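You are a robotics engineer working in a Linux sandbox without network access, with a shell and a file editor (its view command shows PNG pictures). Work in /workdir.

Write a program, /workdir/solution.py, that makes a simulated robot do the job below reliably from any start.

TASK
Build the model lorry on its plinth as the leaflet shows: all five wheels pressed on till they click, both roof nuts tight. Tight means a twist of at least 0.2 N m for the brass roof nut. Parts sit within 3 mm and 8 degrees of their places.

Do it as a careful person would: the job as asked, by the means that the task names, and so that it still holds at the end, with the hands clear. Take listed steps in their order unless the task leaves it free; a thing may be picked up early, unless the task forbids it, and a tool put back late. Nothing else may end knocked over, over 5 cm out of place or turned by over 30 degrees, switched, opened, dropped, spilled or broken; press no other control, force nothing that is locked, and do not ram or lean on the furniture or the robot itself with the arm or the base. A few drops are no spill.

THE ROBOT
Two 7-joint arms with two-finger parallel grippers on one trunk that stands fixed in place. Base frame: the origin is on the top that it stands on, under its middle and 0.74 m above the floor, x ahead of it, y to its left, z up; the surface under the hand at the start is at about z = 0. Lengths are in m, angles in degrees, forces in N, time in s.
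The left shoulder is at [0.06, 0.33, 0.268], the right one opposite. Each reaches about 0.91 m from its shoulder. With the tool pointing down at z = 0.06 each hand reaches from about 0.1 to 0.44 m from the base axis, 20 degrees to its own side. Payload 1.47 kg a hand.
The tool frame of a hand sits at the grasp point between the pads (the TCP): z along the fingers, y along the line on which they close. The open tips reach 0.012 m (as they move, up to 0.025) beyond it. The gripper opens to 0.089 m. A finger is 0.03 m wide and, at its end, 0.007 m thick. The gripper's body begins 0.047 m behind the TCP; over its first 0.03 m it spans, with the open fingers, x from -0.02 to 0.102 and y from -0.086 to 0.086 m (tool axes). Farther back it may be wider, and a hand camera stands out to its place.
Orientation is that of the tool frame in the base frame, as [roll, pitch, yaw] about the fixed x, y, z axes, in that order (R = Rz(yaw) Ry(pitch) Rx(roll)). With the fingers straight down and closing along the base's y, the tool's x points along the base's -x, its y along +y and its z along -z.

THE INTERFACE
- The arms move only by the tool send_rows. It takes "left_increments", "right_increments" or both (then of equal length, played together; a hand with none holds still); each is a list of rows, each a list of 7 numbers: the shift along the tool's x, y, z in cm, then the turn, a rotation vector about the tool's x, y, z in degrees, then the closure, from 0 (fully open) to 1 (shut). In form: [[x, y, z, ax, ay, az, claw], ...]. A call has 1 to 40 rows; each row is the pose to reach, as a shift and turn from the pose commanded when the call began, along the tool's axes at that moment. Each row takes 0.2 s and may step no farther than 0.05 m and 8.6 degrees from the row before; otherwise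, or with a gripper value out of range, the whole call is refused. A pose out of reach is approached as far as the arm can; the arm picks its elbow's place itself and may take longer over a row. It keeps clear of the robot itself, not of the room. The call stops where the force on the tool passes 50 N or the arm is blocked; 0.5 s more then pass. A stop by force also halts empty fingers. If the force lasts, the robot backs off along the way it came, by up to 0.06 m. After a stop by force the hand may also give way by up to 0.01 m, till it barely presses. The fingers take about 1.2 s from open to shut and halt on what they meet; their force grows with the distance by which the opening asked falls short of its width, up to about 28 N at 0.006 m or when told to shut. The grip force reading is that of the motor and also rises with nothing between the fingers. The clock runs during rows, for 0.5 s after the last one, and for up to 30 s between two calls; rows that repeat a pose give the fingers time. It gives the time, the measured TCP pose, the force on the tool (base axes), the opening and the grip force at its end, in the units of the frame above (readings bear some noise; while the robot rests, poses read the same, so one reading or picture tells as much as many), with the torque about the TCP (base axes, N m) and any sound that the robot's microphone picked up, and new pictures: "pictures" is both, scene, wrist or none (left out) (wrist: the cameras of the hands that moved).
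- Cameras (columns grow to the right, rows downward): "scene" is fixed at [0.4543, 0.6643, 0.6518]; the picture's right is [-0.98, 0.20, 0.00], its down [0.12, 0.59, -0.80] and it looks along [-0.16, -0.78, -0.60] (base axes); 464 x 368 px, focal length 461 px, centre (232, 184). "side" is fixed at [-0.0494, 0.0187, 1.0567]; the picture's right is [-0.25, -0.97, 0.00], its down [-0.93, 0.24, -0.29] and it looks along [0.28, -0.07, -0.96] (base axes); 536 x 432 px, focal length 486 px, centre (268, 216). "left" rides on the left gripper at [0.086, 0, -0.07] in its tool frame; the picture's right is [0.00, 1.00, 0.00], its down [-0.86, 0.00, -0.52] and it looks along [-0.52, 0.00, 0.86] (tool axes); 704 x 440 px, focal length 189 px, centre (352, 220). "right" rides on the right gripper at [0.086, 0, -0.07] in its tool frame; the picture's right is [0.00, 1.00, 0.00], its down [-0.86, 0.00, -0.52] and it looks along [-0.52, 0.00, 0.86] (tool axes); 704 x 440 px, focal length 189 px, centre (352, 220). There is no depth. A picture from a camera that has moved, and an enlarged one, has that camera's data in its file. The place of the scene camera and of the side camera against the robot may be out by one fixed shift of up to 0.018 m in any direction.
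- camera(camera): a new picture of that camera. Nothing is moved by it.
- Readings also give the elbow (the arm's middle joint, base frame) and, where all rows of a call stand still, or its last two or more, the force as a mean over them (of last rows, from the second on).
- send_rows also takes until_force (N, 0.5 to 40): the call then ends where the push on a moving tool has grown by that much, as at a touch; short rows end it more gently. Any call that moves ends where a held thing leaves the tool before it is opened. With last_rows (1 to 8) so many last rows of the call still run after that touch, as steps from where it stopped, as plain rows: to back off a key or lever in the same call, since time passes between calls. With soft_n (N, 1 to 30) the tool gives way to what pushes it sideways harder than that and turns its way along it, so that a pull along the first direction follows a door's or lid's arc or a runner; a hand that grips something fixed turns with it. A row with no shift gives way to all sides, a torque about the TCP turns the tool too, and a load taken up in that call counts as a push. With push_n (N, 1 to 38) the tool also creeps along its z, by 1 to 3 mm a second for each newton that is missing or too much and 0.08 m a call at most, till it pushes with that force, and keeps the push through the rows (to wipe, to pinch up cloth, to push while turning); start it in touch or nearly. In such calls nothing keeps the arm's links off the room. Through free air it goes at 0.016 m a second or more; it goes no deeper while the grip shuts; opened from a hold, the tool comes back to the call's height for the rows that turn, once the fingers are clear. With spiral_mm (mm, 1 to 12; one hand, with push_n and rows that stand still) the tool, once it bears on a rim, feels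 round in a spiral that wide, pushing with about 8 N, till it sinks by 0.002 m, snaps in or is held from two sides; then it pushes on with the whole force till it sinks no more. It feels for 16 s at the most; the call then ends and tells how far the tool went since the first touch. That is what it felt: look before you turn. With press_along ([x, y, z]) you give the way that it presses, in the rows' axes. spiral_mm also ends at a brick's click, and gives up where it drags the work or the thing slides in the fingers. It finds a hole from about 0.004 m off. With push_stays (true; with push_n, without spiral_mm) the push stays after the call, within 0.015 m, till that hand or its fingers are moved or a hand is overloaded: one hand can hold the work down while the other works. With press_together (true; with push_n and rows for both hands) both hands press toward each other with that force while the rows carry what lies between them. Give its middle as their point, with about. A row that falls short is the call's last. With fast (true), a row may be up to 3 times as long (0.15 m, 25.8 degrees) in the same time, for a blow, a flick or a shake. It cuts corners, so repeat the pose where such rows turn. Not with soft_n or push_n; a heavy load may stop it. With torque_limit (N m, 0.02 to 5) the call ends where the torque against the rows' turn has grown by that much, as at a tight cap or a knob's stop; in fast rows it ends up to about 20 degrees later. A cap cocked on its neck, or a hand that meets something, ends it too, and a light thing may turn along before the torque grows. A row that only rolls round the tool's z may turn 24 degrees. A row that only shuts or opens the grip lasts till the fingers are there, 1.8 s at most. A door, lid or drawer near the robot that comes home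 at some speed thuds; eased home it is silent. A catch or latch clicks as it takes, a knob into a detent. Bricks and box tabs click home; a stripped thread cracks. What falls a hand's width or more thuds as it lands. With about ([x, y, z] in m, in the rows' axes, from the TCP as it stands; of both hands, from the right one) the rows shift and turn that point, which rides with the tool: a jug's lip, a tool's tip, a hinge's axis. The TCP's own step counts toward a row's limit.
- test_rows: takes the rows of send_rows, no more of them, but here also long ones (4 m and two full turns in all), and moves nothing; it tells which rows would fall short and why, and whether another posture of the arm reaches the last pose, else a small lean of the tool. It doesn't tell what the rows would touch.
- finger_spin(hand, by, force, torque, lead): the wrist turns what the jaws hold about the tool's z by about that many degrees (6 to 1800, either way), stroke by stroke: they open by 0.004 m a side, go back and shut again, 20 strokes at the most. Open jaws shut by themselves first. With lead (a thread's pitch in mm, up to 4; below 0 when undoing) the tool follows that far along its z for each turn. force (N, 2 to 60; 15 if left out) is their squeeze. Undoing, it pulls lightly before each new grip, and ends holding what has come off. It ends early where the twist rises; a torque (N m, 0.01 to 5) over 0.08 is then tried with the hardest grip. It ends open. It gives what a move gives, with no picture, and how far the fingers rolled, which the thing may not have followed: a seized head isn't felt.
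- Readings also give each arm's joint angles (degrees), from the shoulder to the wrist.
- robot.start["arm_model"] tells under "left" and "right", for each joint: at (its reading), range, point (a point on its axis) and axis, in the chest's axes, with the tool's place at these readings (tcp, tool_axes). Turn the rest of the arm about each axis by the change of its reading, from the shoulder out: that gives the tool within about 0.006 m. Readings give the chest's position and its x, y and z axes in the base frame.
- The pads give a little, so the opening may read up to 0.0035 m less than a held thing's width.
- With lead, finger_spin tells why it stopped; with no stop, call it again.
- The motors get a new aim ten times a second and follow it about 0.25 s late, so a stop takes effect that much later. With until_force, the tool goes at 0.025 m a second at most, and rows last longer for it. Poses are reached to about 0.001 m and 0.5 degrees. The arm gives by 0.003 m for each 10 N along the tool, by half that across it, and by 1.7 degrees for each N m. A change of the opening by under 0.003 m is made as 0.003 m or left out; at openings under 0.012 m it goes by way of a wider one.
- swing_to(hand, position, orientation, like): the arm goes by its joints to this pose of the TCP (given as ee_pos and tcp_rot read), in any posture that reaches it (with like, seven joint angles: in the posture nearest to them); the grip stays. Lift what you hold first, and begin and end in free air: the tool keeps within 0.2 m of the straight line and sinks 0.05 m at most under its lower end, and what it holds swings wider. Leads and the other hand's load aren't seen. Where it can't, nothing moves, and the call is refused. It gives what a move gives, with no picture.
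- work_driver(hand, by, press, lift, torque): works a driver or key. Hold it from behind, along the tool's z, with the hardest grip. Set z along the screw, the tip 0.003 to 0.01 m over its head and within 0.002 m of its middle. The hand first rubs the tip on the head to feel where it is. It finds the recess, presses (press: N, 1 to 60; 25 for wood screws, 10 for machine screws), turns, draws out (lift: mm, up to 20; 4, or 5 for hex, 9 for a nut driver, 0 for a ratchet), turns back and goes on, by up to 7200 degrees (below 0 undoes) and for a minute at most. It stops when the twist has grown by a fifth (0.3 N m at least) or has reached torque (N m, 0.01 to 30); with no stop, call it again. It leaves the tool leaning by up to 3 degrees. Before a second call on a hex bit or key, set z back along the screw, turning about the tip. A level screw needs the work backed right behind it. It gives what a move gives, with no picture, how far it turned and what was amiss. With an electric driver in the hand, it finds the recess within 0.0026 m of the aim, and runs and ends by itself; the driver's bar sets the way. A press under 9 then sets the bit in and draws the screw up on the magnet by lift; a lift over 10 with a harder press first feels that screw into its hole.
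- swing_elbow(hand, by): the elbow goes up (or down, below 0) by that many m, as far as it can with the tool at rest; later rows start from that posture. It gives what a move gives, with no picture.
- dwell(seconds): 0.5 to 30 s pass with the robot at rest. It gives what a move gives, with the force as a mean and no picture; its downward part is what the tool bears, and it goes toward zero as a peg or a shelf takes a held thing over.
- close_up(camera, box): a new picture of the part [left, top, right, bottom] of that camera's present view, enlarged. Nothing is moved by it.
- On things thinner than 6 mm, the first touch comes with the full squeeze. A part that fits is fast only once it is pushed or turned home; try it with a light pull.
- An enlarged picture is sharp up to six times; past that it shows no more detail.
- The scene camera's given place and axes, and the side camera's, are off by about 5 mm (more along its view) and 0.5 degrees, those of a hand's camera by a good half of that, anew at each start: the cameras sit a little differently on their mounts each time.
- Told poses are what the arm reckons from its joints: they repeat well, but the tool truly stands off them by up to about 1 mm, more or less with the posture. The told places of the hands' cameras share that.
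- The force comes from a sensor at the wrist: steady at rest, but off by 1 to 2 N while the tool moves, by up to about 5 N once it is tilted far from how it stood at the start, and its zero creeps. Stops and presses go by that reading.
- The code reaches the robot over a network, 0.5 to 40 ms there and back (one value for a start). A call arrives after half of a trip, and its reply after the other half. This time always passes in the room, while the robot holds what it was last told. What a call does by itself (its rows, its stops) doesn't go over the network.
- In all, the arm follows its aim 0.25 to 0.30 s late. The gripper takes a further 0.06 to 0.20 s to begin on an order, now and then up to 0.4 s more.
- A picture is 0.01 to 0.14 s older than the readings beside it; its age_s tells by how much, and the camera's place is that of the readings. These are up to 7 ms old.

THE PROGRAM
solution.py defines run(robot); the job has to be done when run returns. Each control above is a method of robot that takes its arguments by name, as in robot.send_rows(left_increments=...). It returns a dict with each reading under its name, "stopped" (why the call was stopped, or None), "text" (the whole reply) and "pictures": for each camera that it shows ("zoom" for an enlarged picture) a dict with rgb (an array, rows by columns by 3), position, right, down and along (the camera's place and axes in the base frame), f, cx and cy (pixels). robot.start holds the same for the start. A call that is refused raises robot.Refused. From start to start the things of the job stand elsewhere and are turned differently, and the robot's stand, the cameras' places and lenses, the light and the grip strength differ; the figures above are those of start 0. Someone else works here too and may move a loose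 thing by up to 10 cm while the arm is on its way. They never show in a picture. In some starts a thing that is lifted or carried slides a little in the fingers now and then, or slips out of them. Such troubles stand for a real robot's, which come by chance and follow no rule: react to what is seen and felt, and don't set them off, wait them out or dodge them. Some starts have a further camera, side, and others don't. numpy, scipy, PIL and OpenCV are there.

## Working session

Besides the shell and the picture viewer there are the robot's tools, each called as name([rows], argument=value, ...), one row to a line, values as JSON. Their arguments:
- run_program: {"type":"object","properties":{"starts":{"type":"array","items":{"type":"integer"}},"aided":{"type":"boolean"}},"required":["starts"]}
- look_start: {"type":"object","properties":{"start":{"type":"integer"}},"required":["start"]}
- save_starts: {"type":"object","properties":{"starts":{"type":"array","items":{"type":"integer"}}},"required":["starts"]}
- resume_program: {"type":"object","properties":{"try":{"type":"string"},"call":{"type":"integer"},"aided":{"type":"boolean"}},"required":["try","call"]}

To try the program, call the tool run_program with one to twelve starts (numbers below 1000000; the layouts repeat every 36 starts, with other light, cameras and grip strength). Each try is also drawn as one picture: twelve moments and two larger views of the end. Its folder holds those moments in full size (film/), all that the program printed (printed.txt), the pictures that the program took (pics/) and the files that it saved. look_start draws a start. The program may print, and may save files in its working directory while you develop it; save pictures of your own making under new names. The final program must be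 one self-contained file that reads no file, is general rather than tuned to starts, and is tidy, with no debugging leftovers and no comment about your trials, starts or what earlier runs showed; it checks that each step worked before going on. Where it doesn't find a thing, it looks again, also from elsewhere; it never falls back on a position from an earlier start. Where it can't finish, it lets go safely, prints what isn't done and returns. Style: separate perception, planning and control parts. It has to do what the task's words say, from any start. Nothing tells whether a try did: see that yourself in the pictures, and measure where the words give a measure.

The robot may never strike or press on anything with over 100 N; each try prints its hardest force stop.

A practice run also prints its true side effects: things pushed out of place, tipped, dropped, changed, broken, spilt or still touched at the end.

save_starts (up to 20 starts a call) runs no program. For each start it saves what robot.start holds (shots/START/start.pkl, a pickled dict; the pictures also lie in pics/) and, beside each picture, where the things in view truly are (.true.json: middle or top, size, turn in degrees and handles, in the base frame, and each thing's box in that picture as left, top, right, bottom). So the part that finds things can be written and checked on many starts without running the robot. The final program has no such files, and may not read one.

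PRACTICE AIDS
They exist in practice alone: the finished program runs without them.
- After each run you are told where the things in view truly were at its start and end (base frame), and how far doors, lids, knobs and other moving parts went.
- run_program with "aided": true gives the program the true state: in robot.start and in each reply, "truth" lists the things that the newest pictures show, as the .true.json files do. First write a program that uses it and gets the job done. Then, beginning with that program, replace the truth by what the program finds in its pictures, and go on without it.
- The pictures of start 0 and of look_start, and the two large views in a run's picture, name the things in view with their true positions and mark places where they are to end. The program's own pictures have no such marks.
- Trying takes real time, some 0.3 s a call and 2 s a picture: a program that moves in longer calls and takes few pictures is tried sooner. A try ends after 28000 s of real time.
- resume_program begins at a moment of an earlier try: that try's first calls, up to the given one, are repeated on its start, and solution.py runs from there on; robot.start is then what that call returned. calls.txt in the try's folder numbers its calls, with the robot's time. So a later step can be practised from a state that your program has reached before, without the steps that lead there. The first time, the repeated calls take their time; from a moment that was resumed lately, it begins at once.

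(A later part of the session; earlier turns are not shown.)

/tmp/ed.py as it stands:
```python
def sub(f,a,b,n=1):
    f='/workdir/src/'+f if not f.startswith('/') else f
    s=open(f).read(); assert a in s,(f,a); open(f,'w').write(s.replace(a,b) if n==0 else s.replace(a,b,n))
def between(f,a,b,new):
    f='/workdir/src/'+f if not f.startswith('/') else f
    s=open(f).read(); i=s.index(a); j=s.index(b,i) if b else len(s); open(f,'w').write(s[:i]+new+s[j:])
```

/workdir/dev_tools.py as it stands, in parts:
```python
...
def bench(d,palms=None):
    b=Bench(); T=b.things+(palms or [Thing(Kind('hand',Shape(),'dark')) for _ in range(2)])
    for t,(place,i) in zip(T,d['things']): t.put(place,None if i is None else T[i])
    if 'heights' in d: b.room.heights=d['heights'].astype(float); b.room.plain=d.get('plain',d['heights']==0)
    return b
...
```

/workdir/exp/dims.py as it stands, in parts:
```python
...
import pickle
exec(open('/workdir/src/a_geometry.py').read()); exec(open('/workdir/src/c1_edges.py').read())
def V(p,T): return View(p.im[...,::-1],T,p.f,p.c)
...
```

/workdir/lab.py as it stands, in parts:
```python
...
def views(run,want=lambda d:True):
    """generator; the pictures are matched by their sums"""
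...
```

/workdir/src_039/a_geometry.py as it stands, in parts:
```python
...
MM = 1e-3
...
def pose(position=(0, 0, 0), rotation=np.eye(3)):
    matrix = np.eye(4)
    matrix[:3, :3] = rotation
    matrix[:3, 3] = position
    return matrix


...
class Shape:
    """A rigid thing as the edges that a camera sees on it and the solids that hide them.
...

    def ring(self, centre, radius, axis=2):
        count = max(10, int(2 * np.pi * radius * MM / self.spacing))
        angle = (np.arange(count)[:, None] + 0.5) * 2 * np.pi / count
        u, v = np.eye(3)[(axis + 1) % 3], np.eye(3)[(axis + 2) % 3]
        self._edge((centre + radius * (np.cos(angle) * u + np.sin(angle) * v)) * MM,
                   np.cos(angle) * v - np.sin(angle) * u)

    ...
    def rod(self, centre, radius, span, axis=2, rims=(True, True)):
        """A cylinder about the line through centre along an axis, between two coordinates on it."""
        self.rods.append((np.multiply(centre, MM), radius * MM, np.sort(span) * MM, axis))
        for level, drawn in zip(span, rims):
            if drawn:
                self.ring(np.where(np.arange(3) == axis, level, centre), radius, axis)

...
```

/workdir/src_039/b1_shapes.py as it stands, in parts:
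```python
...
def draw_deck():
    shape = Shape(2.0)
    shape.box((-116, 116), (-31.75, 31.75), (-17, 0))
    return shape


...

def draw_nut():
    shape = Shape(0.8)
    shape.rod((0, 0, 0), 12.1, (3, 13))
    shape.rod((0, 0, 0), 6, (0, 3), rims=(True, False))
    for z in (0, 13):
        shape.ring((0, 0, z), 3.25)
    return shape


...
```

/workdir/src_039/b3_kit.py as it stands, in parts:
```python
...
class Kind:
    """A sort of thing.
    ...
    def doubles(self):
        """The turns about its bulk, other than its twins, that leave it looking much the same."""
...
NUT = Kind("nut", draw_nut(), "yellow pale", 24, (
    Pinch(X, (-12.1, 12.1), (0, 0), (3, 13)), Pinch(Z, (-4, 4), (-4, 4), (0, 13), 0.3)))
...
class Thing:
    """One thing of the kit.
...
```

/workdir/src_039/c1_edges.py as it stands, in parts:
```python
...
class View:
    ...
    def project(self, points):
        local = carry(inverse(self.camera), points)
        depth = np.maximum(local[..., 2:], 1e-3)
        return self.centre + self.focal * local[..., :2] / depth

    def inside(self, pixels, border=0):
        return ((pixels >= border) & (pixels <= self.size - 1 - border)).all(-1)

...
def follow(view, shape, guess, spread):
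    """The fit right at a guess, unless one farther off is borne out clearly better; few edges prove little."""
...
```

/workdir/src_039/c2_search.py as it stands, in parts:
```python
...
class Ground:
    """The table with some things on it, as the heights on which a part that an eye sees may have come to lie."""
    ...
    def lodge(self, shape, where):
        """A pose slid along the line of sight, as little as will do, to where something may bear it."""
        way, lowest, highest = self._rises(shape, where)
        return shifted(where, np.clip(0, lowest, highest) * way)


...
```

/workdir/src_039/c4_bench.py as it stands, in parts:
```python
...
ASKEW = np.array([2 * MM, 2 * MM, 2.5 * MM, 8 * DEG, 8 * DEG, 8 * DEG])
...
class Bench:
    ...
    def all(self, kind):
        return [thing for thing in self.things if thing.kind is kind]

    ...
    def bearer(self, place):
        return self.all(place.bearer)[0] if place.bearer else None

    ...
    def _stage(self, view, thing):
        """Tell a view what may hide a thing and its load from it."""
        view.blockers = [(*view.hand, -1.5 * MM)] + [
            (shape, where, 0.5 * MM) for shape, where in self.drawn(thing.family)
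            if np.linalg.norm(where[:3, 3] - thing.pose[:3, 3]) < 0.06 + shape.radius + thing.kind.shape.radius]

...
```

View /workdir/v/m.png

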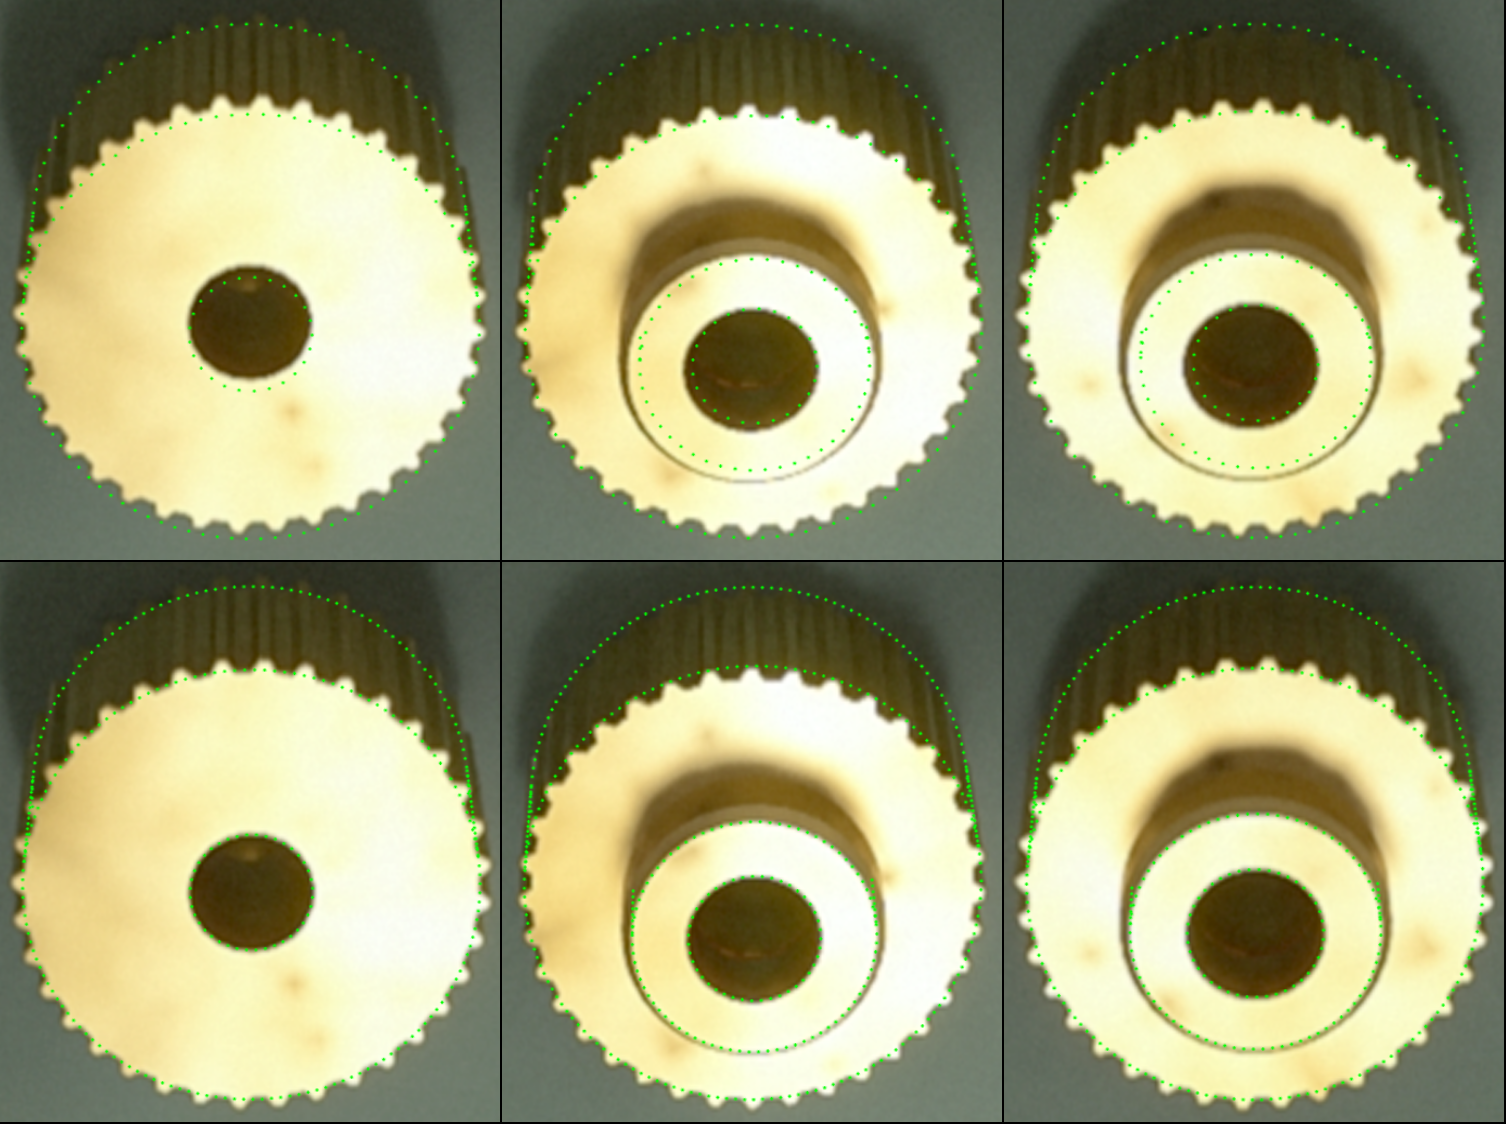

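```bash
cd /workdir; python - <<'E'
from ed import *
sub('a_geometry.py',"""    def ring(self, centre, radius, axis=2):
        count = max(10, int(2 * np.pi * radius * MM / self.spacing))""","""    def ring(self, centre, radius, axis=2, weight=1):
        count = weight * max(10, int(2 * np.pi * radius * MM / self.spacing))""")
between('b1_shapes.py','def draw_nut():','    return shape\n','''def draw_nut():
    """A knurled disc on a collar. The knurl makes a poor edge, so the smooth circles count for more."""
    shape = Shape(0.8)
    shape.rod((0, 0, 0), 12, (4, 13))
    shape.rod((0, 0, 0), 6.4, (0, 4), rims=(False, False))
    for z, radius, weight in ((0, 6.4, 2), (0, 3.45, 2), (13, 3.2, 3)):
        shape.ring((0, 0, z), radius, weight=weight)
''')
E
sed -n 135,155p src/b1_shapes.py; ./mk.sh exp/j0.py
cat > exp/nutway.py <<'E'
from lab import *
import dev_tools as D
for run in sys.argv[1:]:
    L=open(f'/workdir/runs/{run}/log.txt').read().splitlines()
    old={int(l.split()[0]):l for l in L if 'measure nut' in l}
    for v in views(run,lambda d:d['call'] in old):
        palms=[Thing(Kind('hand',Shape(),'dark')) for _ in range(2)]; b=D.bench(v.d['state'],palms)
        T=[t for t in b.all(NUT) if t in b.placed and v.inside(v.project(t.middle))]
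        if not T: continue
        t=min(T,key=lambda t:np.linalg.norm(v.project(t.middle)-v.size/2)); b._stage(v,t)
        out=[]
        for g in (t.pose,t.pose@NUT.doubles[0]):
            if not t.bearer: g=Ground(np.zeros((0,3)),v.camera[:3,3]).lodge(NUT.shape,g)
            f=follow(v,NUT.shape,g,ASKEW); out.append('%.2f n%d e%.1f'%(f.support,f.count,f.evidence))
        print(run,v.d['call'],t.bearer and t.bearer.kind.name,'up %.1f'%t.pose[2,2],old[v.d['call']].split()[4],'->',*out,sep='  ')
E
OMP_NUM_THREADS=1 timeout 550 python -m exp.nutway 039_start301 039_start300 | awk 'NR%1==0' | cut -c1-120 | awk '$2<830 || $2>1150' | head -110
```

```text
            shape.ring((x, side * 28, 5), 2.05, axis=1)
    for x, y, z in itertools.product(grid(6), grid(4), (8.5, 10)):
        shape.ring((x, y, z), 2.05)
    return shape


def draw_nut():
    """A knurled disc on a collar. The knurl makes a poor edge, so the smooth circles count for more."""
    shape = Shape(0.8)
    shape.rod((0, 0, 0), 12, (4, 13))
    shape.rod((0, 0, 0), 6.4, (0, 4), rims=(False, False))
    for z, radius, weight in ((0, 6.4, 2), (0, 3.45, 2), (13, 3.2, 3)):
        shape.ring((0, 0, z), radius, weight=weight)
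    return shape


def draw_rack(half_x, half_y, height):
    shape = Shape(1.5)
    shape.box((-half_x, half_x), (-half_y, half_y), (0, height), trim=3)
    return shape
039_start301  574  None  up 1.0  0.42  ->  0.66 n238 e7.1  0.18 n328 e-0.3
039_start301  590  None  up 1.0  0.37  ->  0.38 n239 e2.8  0.68 n327 e8.7
039_start301  602  hand  up 1.0  0.41  ->  0.53 n175 e4.3  0.62 n263 e6.8
039_start301  605  hand  up 1.0  0.37  ->  0.55 n174 e4.6  0.73 n265 e8.6
039_start301  621  None  up 1.0  0.02  ->  0.02 n241 e-2.8  0.02 n331 e-3.3
039_start301  622  chassis  up 1.0  0.08  ->  0.32 n202 e1.7  0.12 n283 e-1.4
039_start301  626  None  up 1.0  0.02  ->  0.02 n241 e-2.7  0.02 n330 e-3.3
039_start301  627  chassis  up 1.0  0.10  ->  0.10 n238 e-1.5  0.11 n328 e-1.7
039_start301  632  chassis  up 1.0  0.12  ->  0.12 n241 e-1.2  0.13 n329 e-1.3
039_start301  637  None  up 1.0  0.02  ->  0.02 n239 e-2.8  0.02 n329 e-3.3
039_start301  638  chassis  up 1.0  0.08  ->  0.07 n231 e-2.0  0.05 n330 e-2.7
039_start301  642  None  up 1.0  0.02  ->  0.02 n242 e-2.8  0.01 n330 e-3.4
039_start301  643  chassis  up 1.0  0.10  ->  0.10 n242 e-1.6  0.07 n331 e-2.4
039_start301  647  None  up 1.0  0.02  ->  0.02 n241 e-2.8  0.02 n330 e-3.2
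039_start301  653  None  up 1.0  0.04  ->  0.04 n241 e-2.5  0.05 n331 e-2.8
039_start301  654  chassis  up 1.0  0.17  ->  0.13 n241 e-1.1  0.12 n330 e-1.5
039_start301  658  chassis  up 1.0  0.22  ->  0.19 n242 e-0.1  0.24 n331 e0.7
039_start301  665  None  up 1.0  0.04  ->  0.04 n242 e-2.5  0.04 n330 e-2.8
039_start301  666  chassis  up 1.0  0.10  ->  0.11 n240 e-1.4  0.10 n328 e-1.7
039_start301  670  chassis  up 1.0  0.24  ->  0.22 n241 e0.3  0.19 n329 e-0.2
039_start301  675  None  up 1.0  0.05  ->  0.05 n241 e-2.3  0.05 n330 e-2.7
039_start301  676  chassis  up 1.0  0.15  ->  0.17 n241 e-0.5  0.15 n330 e-0.9
039_start301  681  None  up 1.0  0.05  ->  0.05 n242 e-2.3  0.05 n331 e-2.8
039_start301  682  chassis  up 1.0  0.00  ->  0.00 n1 e-0.2  0.00 n1 e-0.2
039_start301  685  chassis  up 1.0  0.16  ->  0.15 n241 e-0.8  0.14 n330 e-1.1
039_start301  695  None  up 1.0  0.00  ->  0.00 n1 e-0.2  0.00 n1 e-0.2
039_start301  696  chassis  up 1.0  0.11  ->  0.15 n172 e-0.7  0.09 n237 e-1.7
039_start301  702  None  up 1.0  0.05  ->  0.06 n242 e-2.2  0.05 n331 e-2.6
039_start301  703  chassis  up 1.0  0.09  ->  0.09 n242 e-1.7  0.08 n331 e-2.3
039_start301  717  None  up 1.0  0.04  ->  0.04 n242 e-2.4  0.04 n331 e-2.8
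039_start301  718  chassis  up 1.0  0.11  ->  0.15 n239 e-0.8  0.14 n329 e-1.2
039_start301  723  chassis  up 1.0  0.13  ->  0.16 n214 e-0.6  0.14 n293 e-1.1
039_start301  729  None  up 1.0  0.05  ->  0.05 n242 e-2.3  0.05 n331 e-2.7
039_start301  730  chassis  up 1.0  0.16  ->  0.16 n239 e-0.6  0.16 n328 e-0.8
039_start301  734  None  up 1.0  0.02  ->  0.02 n217 e-2.7  0.02 n306 e-3.2
039_start301  738  None  up 1.0  0.01  ->  0.02 n215 e-2.7  0.02 n295 e-3.2
039_start301  739  chassis  up 1.0  0.08  ->  0.14 n270 e-0.9  0.08 n319 e-2.1
039_start301  742  None  up 1.0  0.02  ->  0.02 n241 e-2.8  0.02 n330 e-3.3
039_start301  743  chassis  up 1.0  0.00  ->  0.00 n1 e-0.2  0.00 n1 e-0.2
039_start301  749  None  up 1.0  0.11  ->  0.13 n179 e-0.9  0.14 n283 e-1.0
039_start301  761  None  up 1.0  0.38  ->  0.24 n239 e0.7  0.18 n328 e-0.3
039_start301  775  hand  up 1.0  0.43  ->  0.53 n181 e4.4  0.64 n270 e7.3
039_start301  778  hand  up 1.0  0.38  ->  0.58 n180 e5.1  0.61 n278 e6.9
039_start301  790  hand  up 1.0  0.39  ->  0.49 n179 e3.8  0.73 n271 e8.7
039_start301  802  hand  up 1.0  0.47  ->  0.46 n180 e3.6  0.77 n269 e9.3
039_start301  814  hand  up 1.0  0.44  ->  0.41 n178 e2.7  0.77 n271 e9.4
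039_start301  826  hand  up 1.0  0.46  ->  0.44 n179 e3.2  0.78 n271 e9.6
039_start301  1164  hand  up 1.0  0.53  ->  0.68 n181 e6.4  0.30 n255 e1.5
039_start301  1169  None  up 1.0  0.37  ->  0.58 n204 e5.4  0.29 n279 e1.5
039_start301  1177  None  up 1.0  0.42  ->  0.62 n239 e6.5  0.28 n327 e1.4
039_start301  1187  hand  up 1.0  0.61  ->  0.83 n178 e8.3  0.37 n267 e2.9
039_start301  1194  hand  up 1.0  0.66  ->  0.83 n179 e8.4  0.34 n267 e2.3
039_start301  1197  hand  up 1.0  0.69  ->  0.79 n179 e7.9  0.37 n268 e2.8
039_start301  1209  hand  up 1.0  0.69  ->  0.82 n179 e8.3  0.39 n268 e3.0
039_start301  1221  hand  up 1.0  0.70  ->  0.83 n172 e8.3  0.38 n261 e2.9
039_start301  1233  hand  up 1.0  0.75  ->  0.83 n171 e8.3  0.40 n260 e3.2
039_start301  1245  hand  up 1.0  0.74  ->  0.83 n171 e8.3  0.38 n260 e2.9
039_start301  1257  hand  up 1.0  0.73  ->  0.81 n171 e8.0  0.38 n260 e2.8
039_start301  1269  hand  up 1.0  0.76  ->  0.82 n171 e8.1  0.34 n259 e2.3
039_start301  1281  hand  up 1.0  0.73  ->  0.82 n171 e8.2  0.37 n260 e2.8
039_start301  1293  hand  up 1.0  0.74  ->  0.84 n171 e8.3  0.33 n260 e2.1
039_start301  1305  hand  up 1.0  0.74  ->  0.83 n172 e8.3  0.35 n260 e2.3
039_start301  1322  hand  up 1.0  0.61  ->  0.72 n172 e6.9  0.28 n260 e1.3
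039_start301  1325  hand  up 1.0  0.66  ->  0.76 n172 e7.3  0.33 n260 e2.0
039_start301  1337  hand  up 1.0  0.67  ->  0.75 n171 e7.2  0.31 n260 e1.8
039_start301  1349  hand  up 1.0  0.65  ->  0.76 n172 e7.4  0.32 n261 e1.9
039_start301  1361  hand  up 1.0  0.63  ->  0.74 n171 e7.0  0.27 n261 e1.1
039_start301  1373  hand  up 1.0  0.67  ->  0.76 n171 e7.3  0.33 n261 e2.0
039_start301  1385  hand  up 1.0  0.67  ->  0.77 n171 e7.4  0.32 n261 e2.0
039_start301  1397  hand  up 1.0  0.66  ->  0.77 n172 e7.4  0.33 n261 e2.1
039_start301  1409  hand  up 1.0  0.71  ->  0.80 n171 e7.8  0.32 n260 e2.0
039_start301  1421  hand  up 1.0  0.65  ->  0.75 n171 e7.2  0.31 n261 e1.8
039_start301  1433  hand  up 1.0  0.66  ->  0.75 n171 e7.2  0.29 n259 e1.4
039_start301  1450  hand  up 1.0  0.67  ->  0.78 n171 e7.6  0.32 n259 e1.9
039_start301  1455  None  up 1.0  0.35  ->  0.55 n239 e5.4  0.14 n329 e-1.1
039_start301  1465  None  up 1.0  0.44  ->  0.60 n238 e6.2  0.26 n328 e1.1
039_start301  1478  None  up 1.0  0.02  ->  0.01 n239 e-2.9  0.01 n329 e-3.4
039_start301  1479  chassis  up 1.0  0.21  ->  0.24 n242 e0.7  0.19 n330 e-0.3
039_start301  1486  None  up -1.0  0.19  ->  0.70 n267 e8.2  0.39 n197 e2.6
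039_start301  1498  None  up -1.0  0.37  ->  0.66 n287 e7.8  0.44 n209 e3.5
039_start301  1509  hand  up -0.0  0.60  ->  0.83 n271 e10.4  0.69 n186 e6.7
039_start301  1524  None  up -1.0  0.03  ->  0.03 n300 e-2.9  0.04 n218 e-2.4
039_start301  1525  None  up 0.0  0.57  ->  0.50 n284 e5.0  0.34 n272 e2.3
039_start301  1534  None  up -0.0  0.15  ->  0.17 n239 e-0.5  0.16 n329 e-0.7
039_start301  1542  None  up -0.0  0.31  ->  0.57 n286 e6.3  0.48 n283 e4.7
039_start301  1557  None  up -0.1  0.39  ->  0.46 n240 e4.0  0.30 n312 e1.8
039_start301  1567  hand  up 0.9  0.41  ->  0.71 n175 e6.7  0.31 n265 e1.8
039_start301  1579  None  up -0.1  0.13  ->  0.12 n265 e-1.3  0.21 n283 e0.1
039_start301  1580  None  up 0.9  0.33  ->  0.14 n241 e-1.0  0.15 n330 e-0.8
039_start301  1587  None  up 1.0  0.45  ->  0.59 n238 e6.0  0.20 n328 e0.1
039_start301  1596  hand  up 1.0  0.58  ->  0.79 n180 e7.9  0.37 n269 e2.8
039_start301  1599  hand  up 1.0  0.63  ->  0.81 n180 e8.2  0.36 n269 e2.7
039_start301  1611  hand  up 1.0  0.62  ->  0.82 n179 e8.3  0.38 n268 e2.9
039_start301  1623  hand  up 1.0  0.64  ->  0.83 n173 e8.3  0.39 n261 e3.1
039_start301  1635  hand  up 1.0  0.68  ->  0.81 n172 e8.0  0.38 n262 e2.9
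039_start301  1647  hand  up 1.0  0.67  ->  0.81 n171 e8.0  0.35 n260 e2.5
039_start301  1659  hand  up 1.0  0.65  ->  0.80 n171 e7.9  0.37 n260 e2.8
039_start301  1671  hand  up 1.0  0.68  ->  0.80 n171 e7.8  0.35 n260 e2.4
039_start301  1683  hand  up 1.0  0.69  ->  0.83 n171 e8.3  0.38 n259 e2.8
039_start301  1695  hand  up 1.0  0.61  ->  0.81 n171 e8.0  0.24 n261 e0.7
039_start301  1707  hand  up 1.0  0.63  ->  0.82 n173 e8.1  0.38 n262 e3.0
039_start301  1725  None  up 1.0  0.02  ->  0.02 n213 e-2.7  0.02 n292 e-3.1
039_start301  1726  chassis  up 1.0  0.25  ->  0.23 n240 e0.5  0.18 n329 e-0.3
039_start301  1734  None  up -0.4  0.28  ->  0.00 n1 e-0.2  0.00 n1 e-0.2
039_start301  1740  None  up -0.4  0.43  ->  0.90 n132 e8.1  0.00 n1 e-0.2
039_start301  1745  None  up -0.4  0.40  ->  0.99 n46 e5.3  0.00 n1 e-0.2
039_start301  1750  None  up -0.4  0.50  ->  0.56 n29 e1.9  0.57 n75 e3.2
039_start301  1765  None  up 0.3  0.61  ->  0.00 n1 e-0.2  0.00 n1 e-0.2
039_start301  1778  None  up 0.4  0.25  ->  0.00 n1 e-0.2  0.00 n1 e-0.2
039_start301  1785  None  up -0.4  0.60  ->  0.00 n1 e-0.2  0.00 n1 e-0.2
```

```bash
cd /workdir; awk '$1>=1100' runs/039_start301/log.txt | grep -v "pull" | grep -v "measure chassis" | cut -c1-190 | head -150
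```

```text
1104     measure nut s 0.01 m 1.000 c 0.02 [-0.   0.8  0.  -0.  -0.  -0.5] 
1114     measure nut s 0.02 m 1.000 c 0.02 [-0.5 -0.8  0.  -0.  -0.  -1.1] 
1120     measure nut s 0.02 m 1.000 c 0.02 [-0.  -0.1 -0.  -0.   0.  -1.2] 
1136     measure nut s 0.03 m 1.000 c 0.02 [-0.9 -1.1  0.  -0.  -0.  -0.9] 
1138   identify 0.71 nut [389. 748.   5.] [ 0.6 -0.1  0.8] |
1138   plan nut [ 555. -313.    6.] to TABLE [313. 163.   0.] w 24.2 tip [  0. -10.  18.] total 5.27 right lean 60 [ -15   -5    0  141   87   49 -127] cost 2.40 ret 0.00 sweep 0
1147   reconsider nut 0.3688263628123982 0.5409498165570377
1147     measure nut s 0.36 m 0.000 c 0.74 [ 1.2  0.1 -0.  -0.1  0.   0. ] 
1150     grip 25.0 (24.2) 27.9
1151   put right lean 60 [ 79   7   0 127 -83  52 125] cost 1.01 ret 0.00 sweep 0
1164     measure nut s 0.53 m 0.000 c 0.73 [-0.3 -0.1 -0.5 -0.   0.2  0. ] 
1169   reconsider nut 0.37992265380517554 0.5278316683902025
1169     measure nut s 0.37 m 0.000 c 0.77 [-0.  -1.2 -0.  -0.1 -0.2  0. ] 
1169   released out -0.0 aside 1.0 turn 0.1
1169   plan nut [313. 162.   6.] to chassis w 24.2 tip [0. 0. 5.] total 0.43 right lean 0 [ 63  17   0  99   0  65 108] cost 0.01 ret 0.00 sweep 0
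1177   reconsider nut 0.3354698701936296 0.5254247347177841
1177     measure nut s 0.42 m 0.000 c 0.92 [ 0.3  0.3 -0.   0.2 -0.2  0. ] 
1180     grip 25.0 (24.2) 27.8
1181   put right lean 0 [  49  -11    0  131    0   59 -114] cost 0.12 ret 0.00 sweep 285
1187     measure nut s 0.61 m 0.000 c 0.95 [ 0.6 -0.2 -1.   0.1  0.6 -0. ] 
1189 SETBACK the right hand did not arrive: stopped in row 2 (right hand): the force on the tool changed by as much as was asked; the commanded pose now lies on the row's line, as far along 
1189   put right lean 0 [ 49 -11   0 132   0  59 -84] cost 0.32 ret 0.00 sweep 255
1194     measure nut s 0.66 m 0.000 c 0.95 [ 0.  -0.  -0.1  0.1  0.  -0. ] 
1197     measure nut s 0.69 m 0.000 c 0.97 [-0.2  0.2  0.4 -0.2 -0.2  0. ] 
1199     out 12.3 aside 0.7 turn 0.2 F [ 0.9 -0.9  0.6] touch
1201     out 12.1 aside 0.9 turn 0.3 F [0. 0. 4.] 
1209     measure nut s 0.69 m 0.000 c 0.97 [ 0.1 -0.2 -0.   0.1  0.1 -0. ] 
1211     out 12.5 aside 0.6 turn 0.2 F [ 0.9 -0.7  0.8] touch
1213     out 12.0 aside 0.9 turn 0.7 F [ 0.8 -0.6  3.5] 
1221     measure nut s 0.70 m 0.000 c 0.97 [ 0.1 -0.   0.3 -0.1 -0.   0. ] 
1223     out 12.3 aside 2.1 turn 0.1 F [ 0.9 -0.4  0.8] touch
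1225     out 12.0 aside 1.7 turn 0.6 F [-0.3 -0.7  4.2] 
1233     measure nut s 0.75 m 0.000 c 0.97 [ 0.1 -0.1  0.3  0.1  0.  -0. ] 
1235     out 11.5 aside 2.0 turn 0.1 F [ 1.2 -1.   0.6] touch
1237     out 11.5 aside 1.4 turn 0.8 F [ 0.7 -0.5  3.8] 
1245     measure nut s 0.74 m 0.000 c 0.97 [ 0.2 -0.2  0.  -0.  -0.1  0. ] 
1247     out 11.8 aside 0.9 turn 0.3 F [ 0.7 -0.5  0.3] touch
1249     out 11.4 aside 0.8 turn 0.6 F [ 0.2 -0.5  3.9] 
1257     measure nut s 0.73 m 0.000 c 0.98 [ 0.1 -0.1 -3.2 -0.1 -0.1  0. ] 
1259     out 11.8 aside 0.9 turn 0.3 F [ 0.7 -0.8  0.5] touch
1261     out 11.4 aside 2.3 turn 0.3 F [ 0.6 -0.2  3.3] 
1269     measure nut s 0.76 m 0.000 c 0.97 [ 0.3 -0.3 -0.2  0.2  0.2 -0. ] 
1271     out 11.3 aside 1.2 turn 0.2 F [ 1.  -0.6  0. ] touch
1273     out 11.0 aside 1.5 turn 0.9 F [ 1.3 -0.9  3.8] 
1281     measure nut s 0.73 m 0.000 c 0.97 [ 0.1  0.   0.3 -0.1 -0.   0. ] 
1283     out 11.8 aside 1.6 turn 0.2 F [ 0.8 -1.   0.2] touch
1285     out 11.6 aside 3.2 turn 0.5 F [ 0.3 -0.3  4.1] 
1293     measure nut s 0.74 m 0.000 c 0.97 [ 0.1 -0.1  0.1 -0.  -0.   0. ] 
1295     out 10.9 aside 2.7 turn 0.1 F [ 0.8 -1.   0.7] touch
1297     out 10.6 aside 5.4 turn 0.4 F [0.8 0.8 6.4] 
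1305     measure nut s 0.74 m 0.000 c 0.97 [-0.3  0.2 -1.2  0.1  0.  -0. ] 
1307     out 12.0 aside 2.1 turn 0.3 F [ 1.1 -0.7  0.7] touch
1309     out 11.7 aside 0.4 turn 0.6 F [0.9 0.3 3.5] 
1317 SETBACK the nut does not go in
1317   put right lean 0 [ 49 -11   0 132   0  59 -54] cost 0.58 ret 0.00 sweep 225
1322     measure nut s 0.61 m 0.000 c 0.98 [-0.   0.3  0.5 -0.2 -0.  -0. ] 
1325     measure nut s 0.66 m 0.000 c 0.98 [ 0.1 -0.3 -0.2  0.  -0.  -0. ] 
1327     out 11.8 aside 0.2 turn 0.3 F [ 0.4 -0.9  0.7] touch
1329     out 11.5 aside 2.5 turn 0.5 F [ 0.3 -0.3  3.7] 
1337     measure nut s 0.67 m 0.000 c 0.98 [0.  0.1 0.2 0.  0.  0. ] 
1339     out 11.8 aside 0.6 turn 0.2 F [ 1.  -0.9  0.9] touch
1341     out 11.6 aside 3.2 turn 0.6 F [ 0.5 -0.5  6.1] 
1349     measure nut s 0.65 m 0.000 c 0.98 [-0.1 -0.   0.  -0.  -0.   0. ] 
1351     out 11.6 aside 1.0 turn 0.4 F [ 0.9 -1.1  0.6] touch
1353     out 11.4 aside 3.0 turn 0.5 F [0.9 0.2 4. ] 
1361     measure nut s 0.63 m 0.000 c 0.98 [ 0.1 -0.1  0.1 -0.1  0.   0. ] 
1363     out 11.6 aside 1.0 turn 0.5 F [ 0.8 -1.   0.6] touch
1365     out 11.3 aside 3.6 turn 0.7 F [0.9 0.7 5.2] 
1373     measure nut s 0.67 m 0.000 c 0.98 [ 0.  -0.1  0.   0.2 -0.  -0. ] 
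1375     out 11.3 aside 1.6 turn 0.3 F [ 0.7 -0.9  0.9] touch
1377     out 11.2 aside 2.0 turn 0.7 F [0.1 1.1 5.5] 
1385     measure nut s 0.67 m 0.000 c 0.98 [ 0.  -0.1  0.1  0.   0.  -0. ] 
1387     out 10.7 aside 1.8 turn 0.2 F [ 0.9 -1.   1.1] touch
1389     out 10.5 aside 4.4 turn 0.8 F [0.9 0.1 5.8] 
1397     measure nut s 0.66 m 0.000 c 0.98 [-0.1  0.   0.1 -0.2 -0.   0. ] 
1399     out 11.7 aside 2.0 turn 0.3 F [ 0.6 -0.7  1. ] touch
1401     out 11.3 aside 1.9 turn 0.6 F [ 0.6 -0.7  4.7] 
1409     measure nut s 0.71 m 0.000 c 0.98 [ 0.1 -0.1  0.1  0.1 -0.  -0. ] 
1411     out 11.4 aside 2.1 turn 0.2 F [ 0.7 -1.1  0.7] touch
1413     out 11.4 aside 5.0 turn 0.9 F [ 0.4 -0.4  6.1] 
1421     measure nut s 0.65 m 0.000 c 0.98 [-0.1 -0.  -0.1  0.   0.  -0. ] 
1423     out 11.3 aside 1.8 turn 0.1 F [ 0.6 -0.6  0.9] touch
1425     out 11.2 aside 4.3 turn 0.6 F [0.4 0.3 4.9] 
1433     measure nut s 0.66 m 0.000 c 0.98 [ 0.  -0.   0.1  0.   0.  -0. ] 
1435     out 11.5 aside 1.9 turn 0.1 F [ 0.8 -0.6  1.4] touch
1437     out 11.3 aside 2.7 turn 0.8 F [ 0.5 -0.4  6.5] 
1445 SETBACK the nut does not go in
1445   put right lean 0 [ 65 -19   0 139   0  60 -25] cost 0.01 ret 0.00 sweep 0
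1450     measure nut s 0.67 m 0.000 c 0.97 [ 0.  -0.1 -0.1  0.  -0.  -0. ] 
1455   reconsider nut 0.21907581976725007 0.4305433933539269
1455     measure nut s 0.35 m 0.000 c 0.91 [-0.   1.9 -0.  -0.3 -0.3 -0. ] 
1455   released out -0.0 aside 2.1 turn 0.2
1455   plan nut [212.   2.   6.] to chassis w 24.2 tip [0. 0. 5.] total 0.52 left lean 0 [-65 -20   0 140   0  60  -5] cost 0.00 ret 0.00 sweep 0
1465   reconsider nut 0.32779489829704944 0.4655255387937605
1465     measure nut s 0.44 m 0.000 c 0.90 [ 0.6  0.2  0.1  0.1  0.1 -0. ] 
1468     grip 24.3 (24.2) 27.7
1469   put left lean 0 [ -53   -4    0  124    0   60 -126] cost 0.09 ret 0.00 sweep 285
1470    ! send_rows stopped in row 5 (left hand): the held thing left the tool; the commanded pose is now the measured one None
1470 SETBACK the nut slipped from the left hand
1477   identify 0.5 nut [158. -18.   0.] [0. 0. 1.] |
1478     measure nut s 0.02 m 1.000 c 0.02 [-0.   0.1 -0.1 -0.1 -0.1  0. ] 
1479     measure nut s 0.21 m 0.000 c 0.98 [ 0.7 -0.1  0.1 -3.3 -6.3  0.1] 
1480   identify 0.75 nut [158. -18.  14.] [-0.1  0.  -1. ] |
1480   plan nut [159. -18.   8.] to TABLE [208.   5.  12.] w 24.2 tip [ 0. 10. -3.] total 2.65 right lean 55 [  44    3    0  126   35   95 -147] cost 1.05 ret 0.00 sweep 0
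1486   reconsider nut 0.38987108087574435 0.18656079998220892
1486     measure nut s 0.19 m 0.000 c 0.87 [ 0.1 -0.  -0.  -4.9 -4.  -0.5] 
1486 SETBACK the nut is not where it was
1492   identify 0.69 nut [163. -17.  13.] [-0.  0. -1.] |
1492   plan nut [163. -17.   7.] to TABLE [217.   5.  12.] w 24.2 tip [ 0. 10. -3.] total 2.78 left lean 60 [-39  40 -40  84   3 122 155] cost 1.20 ret 0.00 sweep 0
1498   reconsider nut 0.4076475330631189 0.37891119627361164
1498     measure nut s 0.37 m 0.000 c 0.82 [-0.8 -0.4  0.  -0.   0.1  0. ] 
1501     grip 25.0 (24.2) 28.1
1502   put left lean 30 [-45 -22   0 145 -35  61 -72] cost 1.17 ret 0.00 sweep 0
1509     measure nut s 0.60 m 0.000 c 0.98 [-0.4 -0.4 -0.  -0.1  0.1 -0. ] 
1523   identify 0.52 nut [216.   4.  12.] [1. 0. 0.] |
1524     measure nut s 0.03 m 1.000 c 0.02 [ 0.6  0.4  0.   0.  -0.1 -0. ] 
1525     measure nut s 0.57 m 0.000 c 0.77 [-4.9  0.9 -0.   0.  -0.  -1.7] 
1525   plan nut [207.   1.  23.] to TABLE [237. 100.   0.] w 24.2 tip [  0. -10.  18.] total 2.97 left lean 30 [-84  -5   0 126  24  79  44] cost 1.14 ret 0.00 sweep 0
1534   reconsider nut -0.19308515404471993 -0.2098347161134372
1534     measure nut s 0.15 m 0.357 c 0.65 [-0.2 -0.1  1.   3.1 -3.3  0.6] 
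1534 SETBACK the nut is not where it was
1541   identify 0.37 nut [216.   5.  12.] [1. 0. 0.] |
1542     measure nut s 0.31 m 0.051 c 0.24 [-0.2 -0.  -0.  -0.1  0.1  1.4] 
1544   identify 0.56 nut [216.   5.  14.] [ 0.7  0.7 -0.1] |
1544   plan nut [212.   0.  13.] to TABLE [210.   2.   3.] w 24.2 tip [0. 3. 2.] total 2.67 left lean 51 [ -89    9    0  116   33   95 -141] cost 1.55 ret 0.00 sweep 0
1548    ? left hand would fall short: row 2, 3, 4, 5, 6, 7 (row 2: the arm would meet the other arm; short by 0.009 m and 0.0 degrees; another posture of the arm reaches the last pose)
1548 SETBACK the left hand cannot get down there
1548   plan nut [212.   0.  13.] to TABLE [213.   3.   3.] w 24.2 tip [0. 3. 2.] total 2.76 left lean 51 [ -52   12  -40  115   38   99 -146] cost 1.84 ret 0.00 sweep 0
1550    ? left hand would fall short: row 2, 3, 4, 5, 6, 7 (row 2: the arm would meet the other arm; short by 0.006 m and 0.0 degrees; another posture of the arm reaches the last pose)
1550 SETBACK the left hand cannot get down there
1550   plan nut [212.   0.  13.] to TABLE [213.   3.   3.] w 24.2 tip [ 0. -5. 23.] total 3.22 left lean 7 [-70 -13   0 133   5  66  64] cost 1.31 ret 0.00 sweep 0
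1557   reconsider nut 0.3602392460494694 0.39497298713398593
1557     measure nut s 0.39 m 0.000 c 0.92 [ 1.   0.1 -0.5 -1.5  1.8 -1. ] 
1560     grip 24.3 (24.2) 27.7
1561   put left lean 61 [-37 -31   0 165 -80  57 117] cost 1.34 ret 0.00 sweep 0
1567     measure nut s 0.41 m 0.000 c 0.93 [-0.1  0.2 -0.4 -0.3  0.1  0.1] 
1576   identify 0.37 nut [210.   5.   0.] [0. 0. 1.] |
1579     measure nut s 0.13 m 0.042 c 0.89 [ 0.8  0.3 -0.  -0.1  0.1 -1.3] 
1580     measure nut s 0.33 m 0.000 c 0.91 [-1.8  4.7 -0.  -0.  -0.  -3.3] 
1581   identify 0.79 nut [212.   5.   1.] [ 0.1 -0.   1. ] |
1581   plan nut [211.   5.   7.] to chassis w 24.2 tip [0. 0. 5.] total 0.51 left lean 8 [-69 -24   0 145   8  56 -43] cost 0.11 ret 0.00 sweep 0
1587   reconsider nut 0.25502798432050666 0.4525617222407539
1587     measure nut s 0.45 m 0.000 c 0.91 [ 0.4  0.5 -0.8 -0.9  6.9 -0.3] 
1590     grip 25.0 (24.2) 28.2
1591   put left lean 0 [ -53   -4    0  124    0   60 -126] cost 0.08 ret 0.00 sweep 285
1596     measure nut s 0.58 m 0.000 c 0.93 [ 0.  -0.1 -0.7 -0.1  0.2 -0. ] 
1599     measure nut s 0.63 m 0.000 c 0.98 [-0.1 -0.2 -0.2 -0.  -0.  -0. ] 
1601     out 12.3 aside 0.4 turn 0.0 F [ 0.1 -0.3  1.1] touch
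1603     out 12.0 aside 1.1 turn 0.4 F [-0.2  0.6  3.5] 
1611     measure nut s 0.62 m 0.000 c 0.97 [ 0.1  0.5  0.4  0.1 -0.1 -0. ] 
```

```bash
cd /workdir; OMP_NUM_THREADS=1 timeout 500 python -m exp.show 039_start301 1164 1177 1194 1197 1325 1596 
```

```text
(no output)
```

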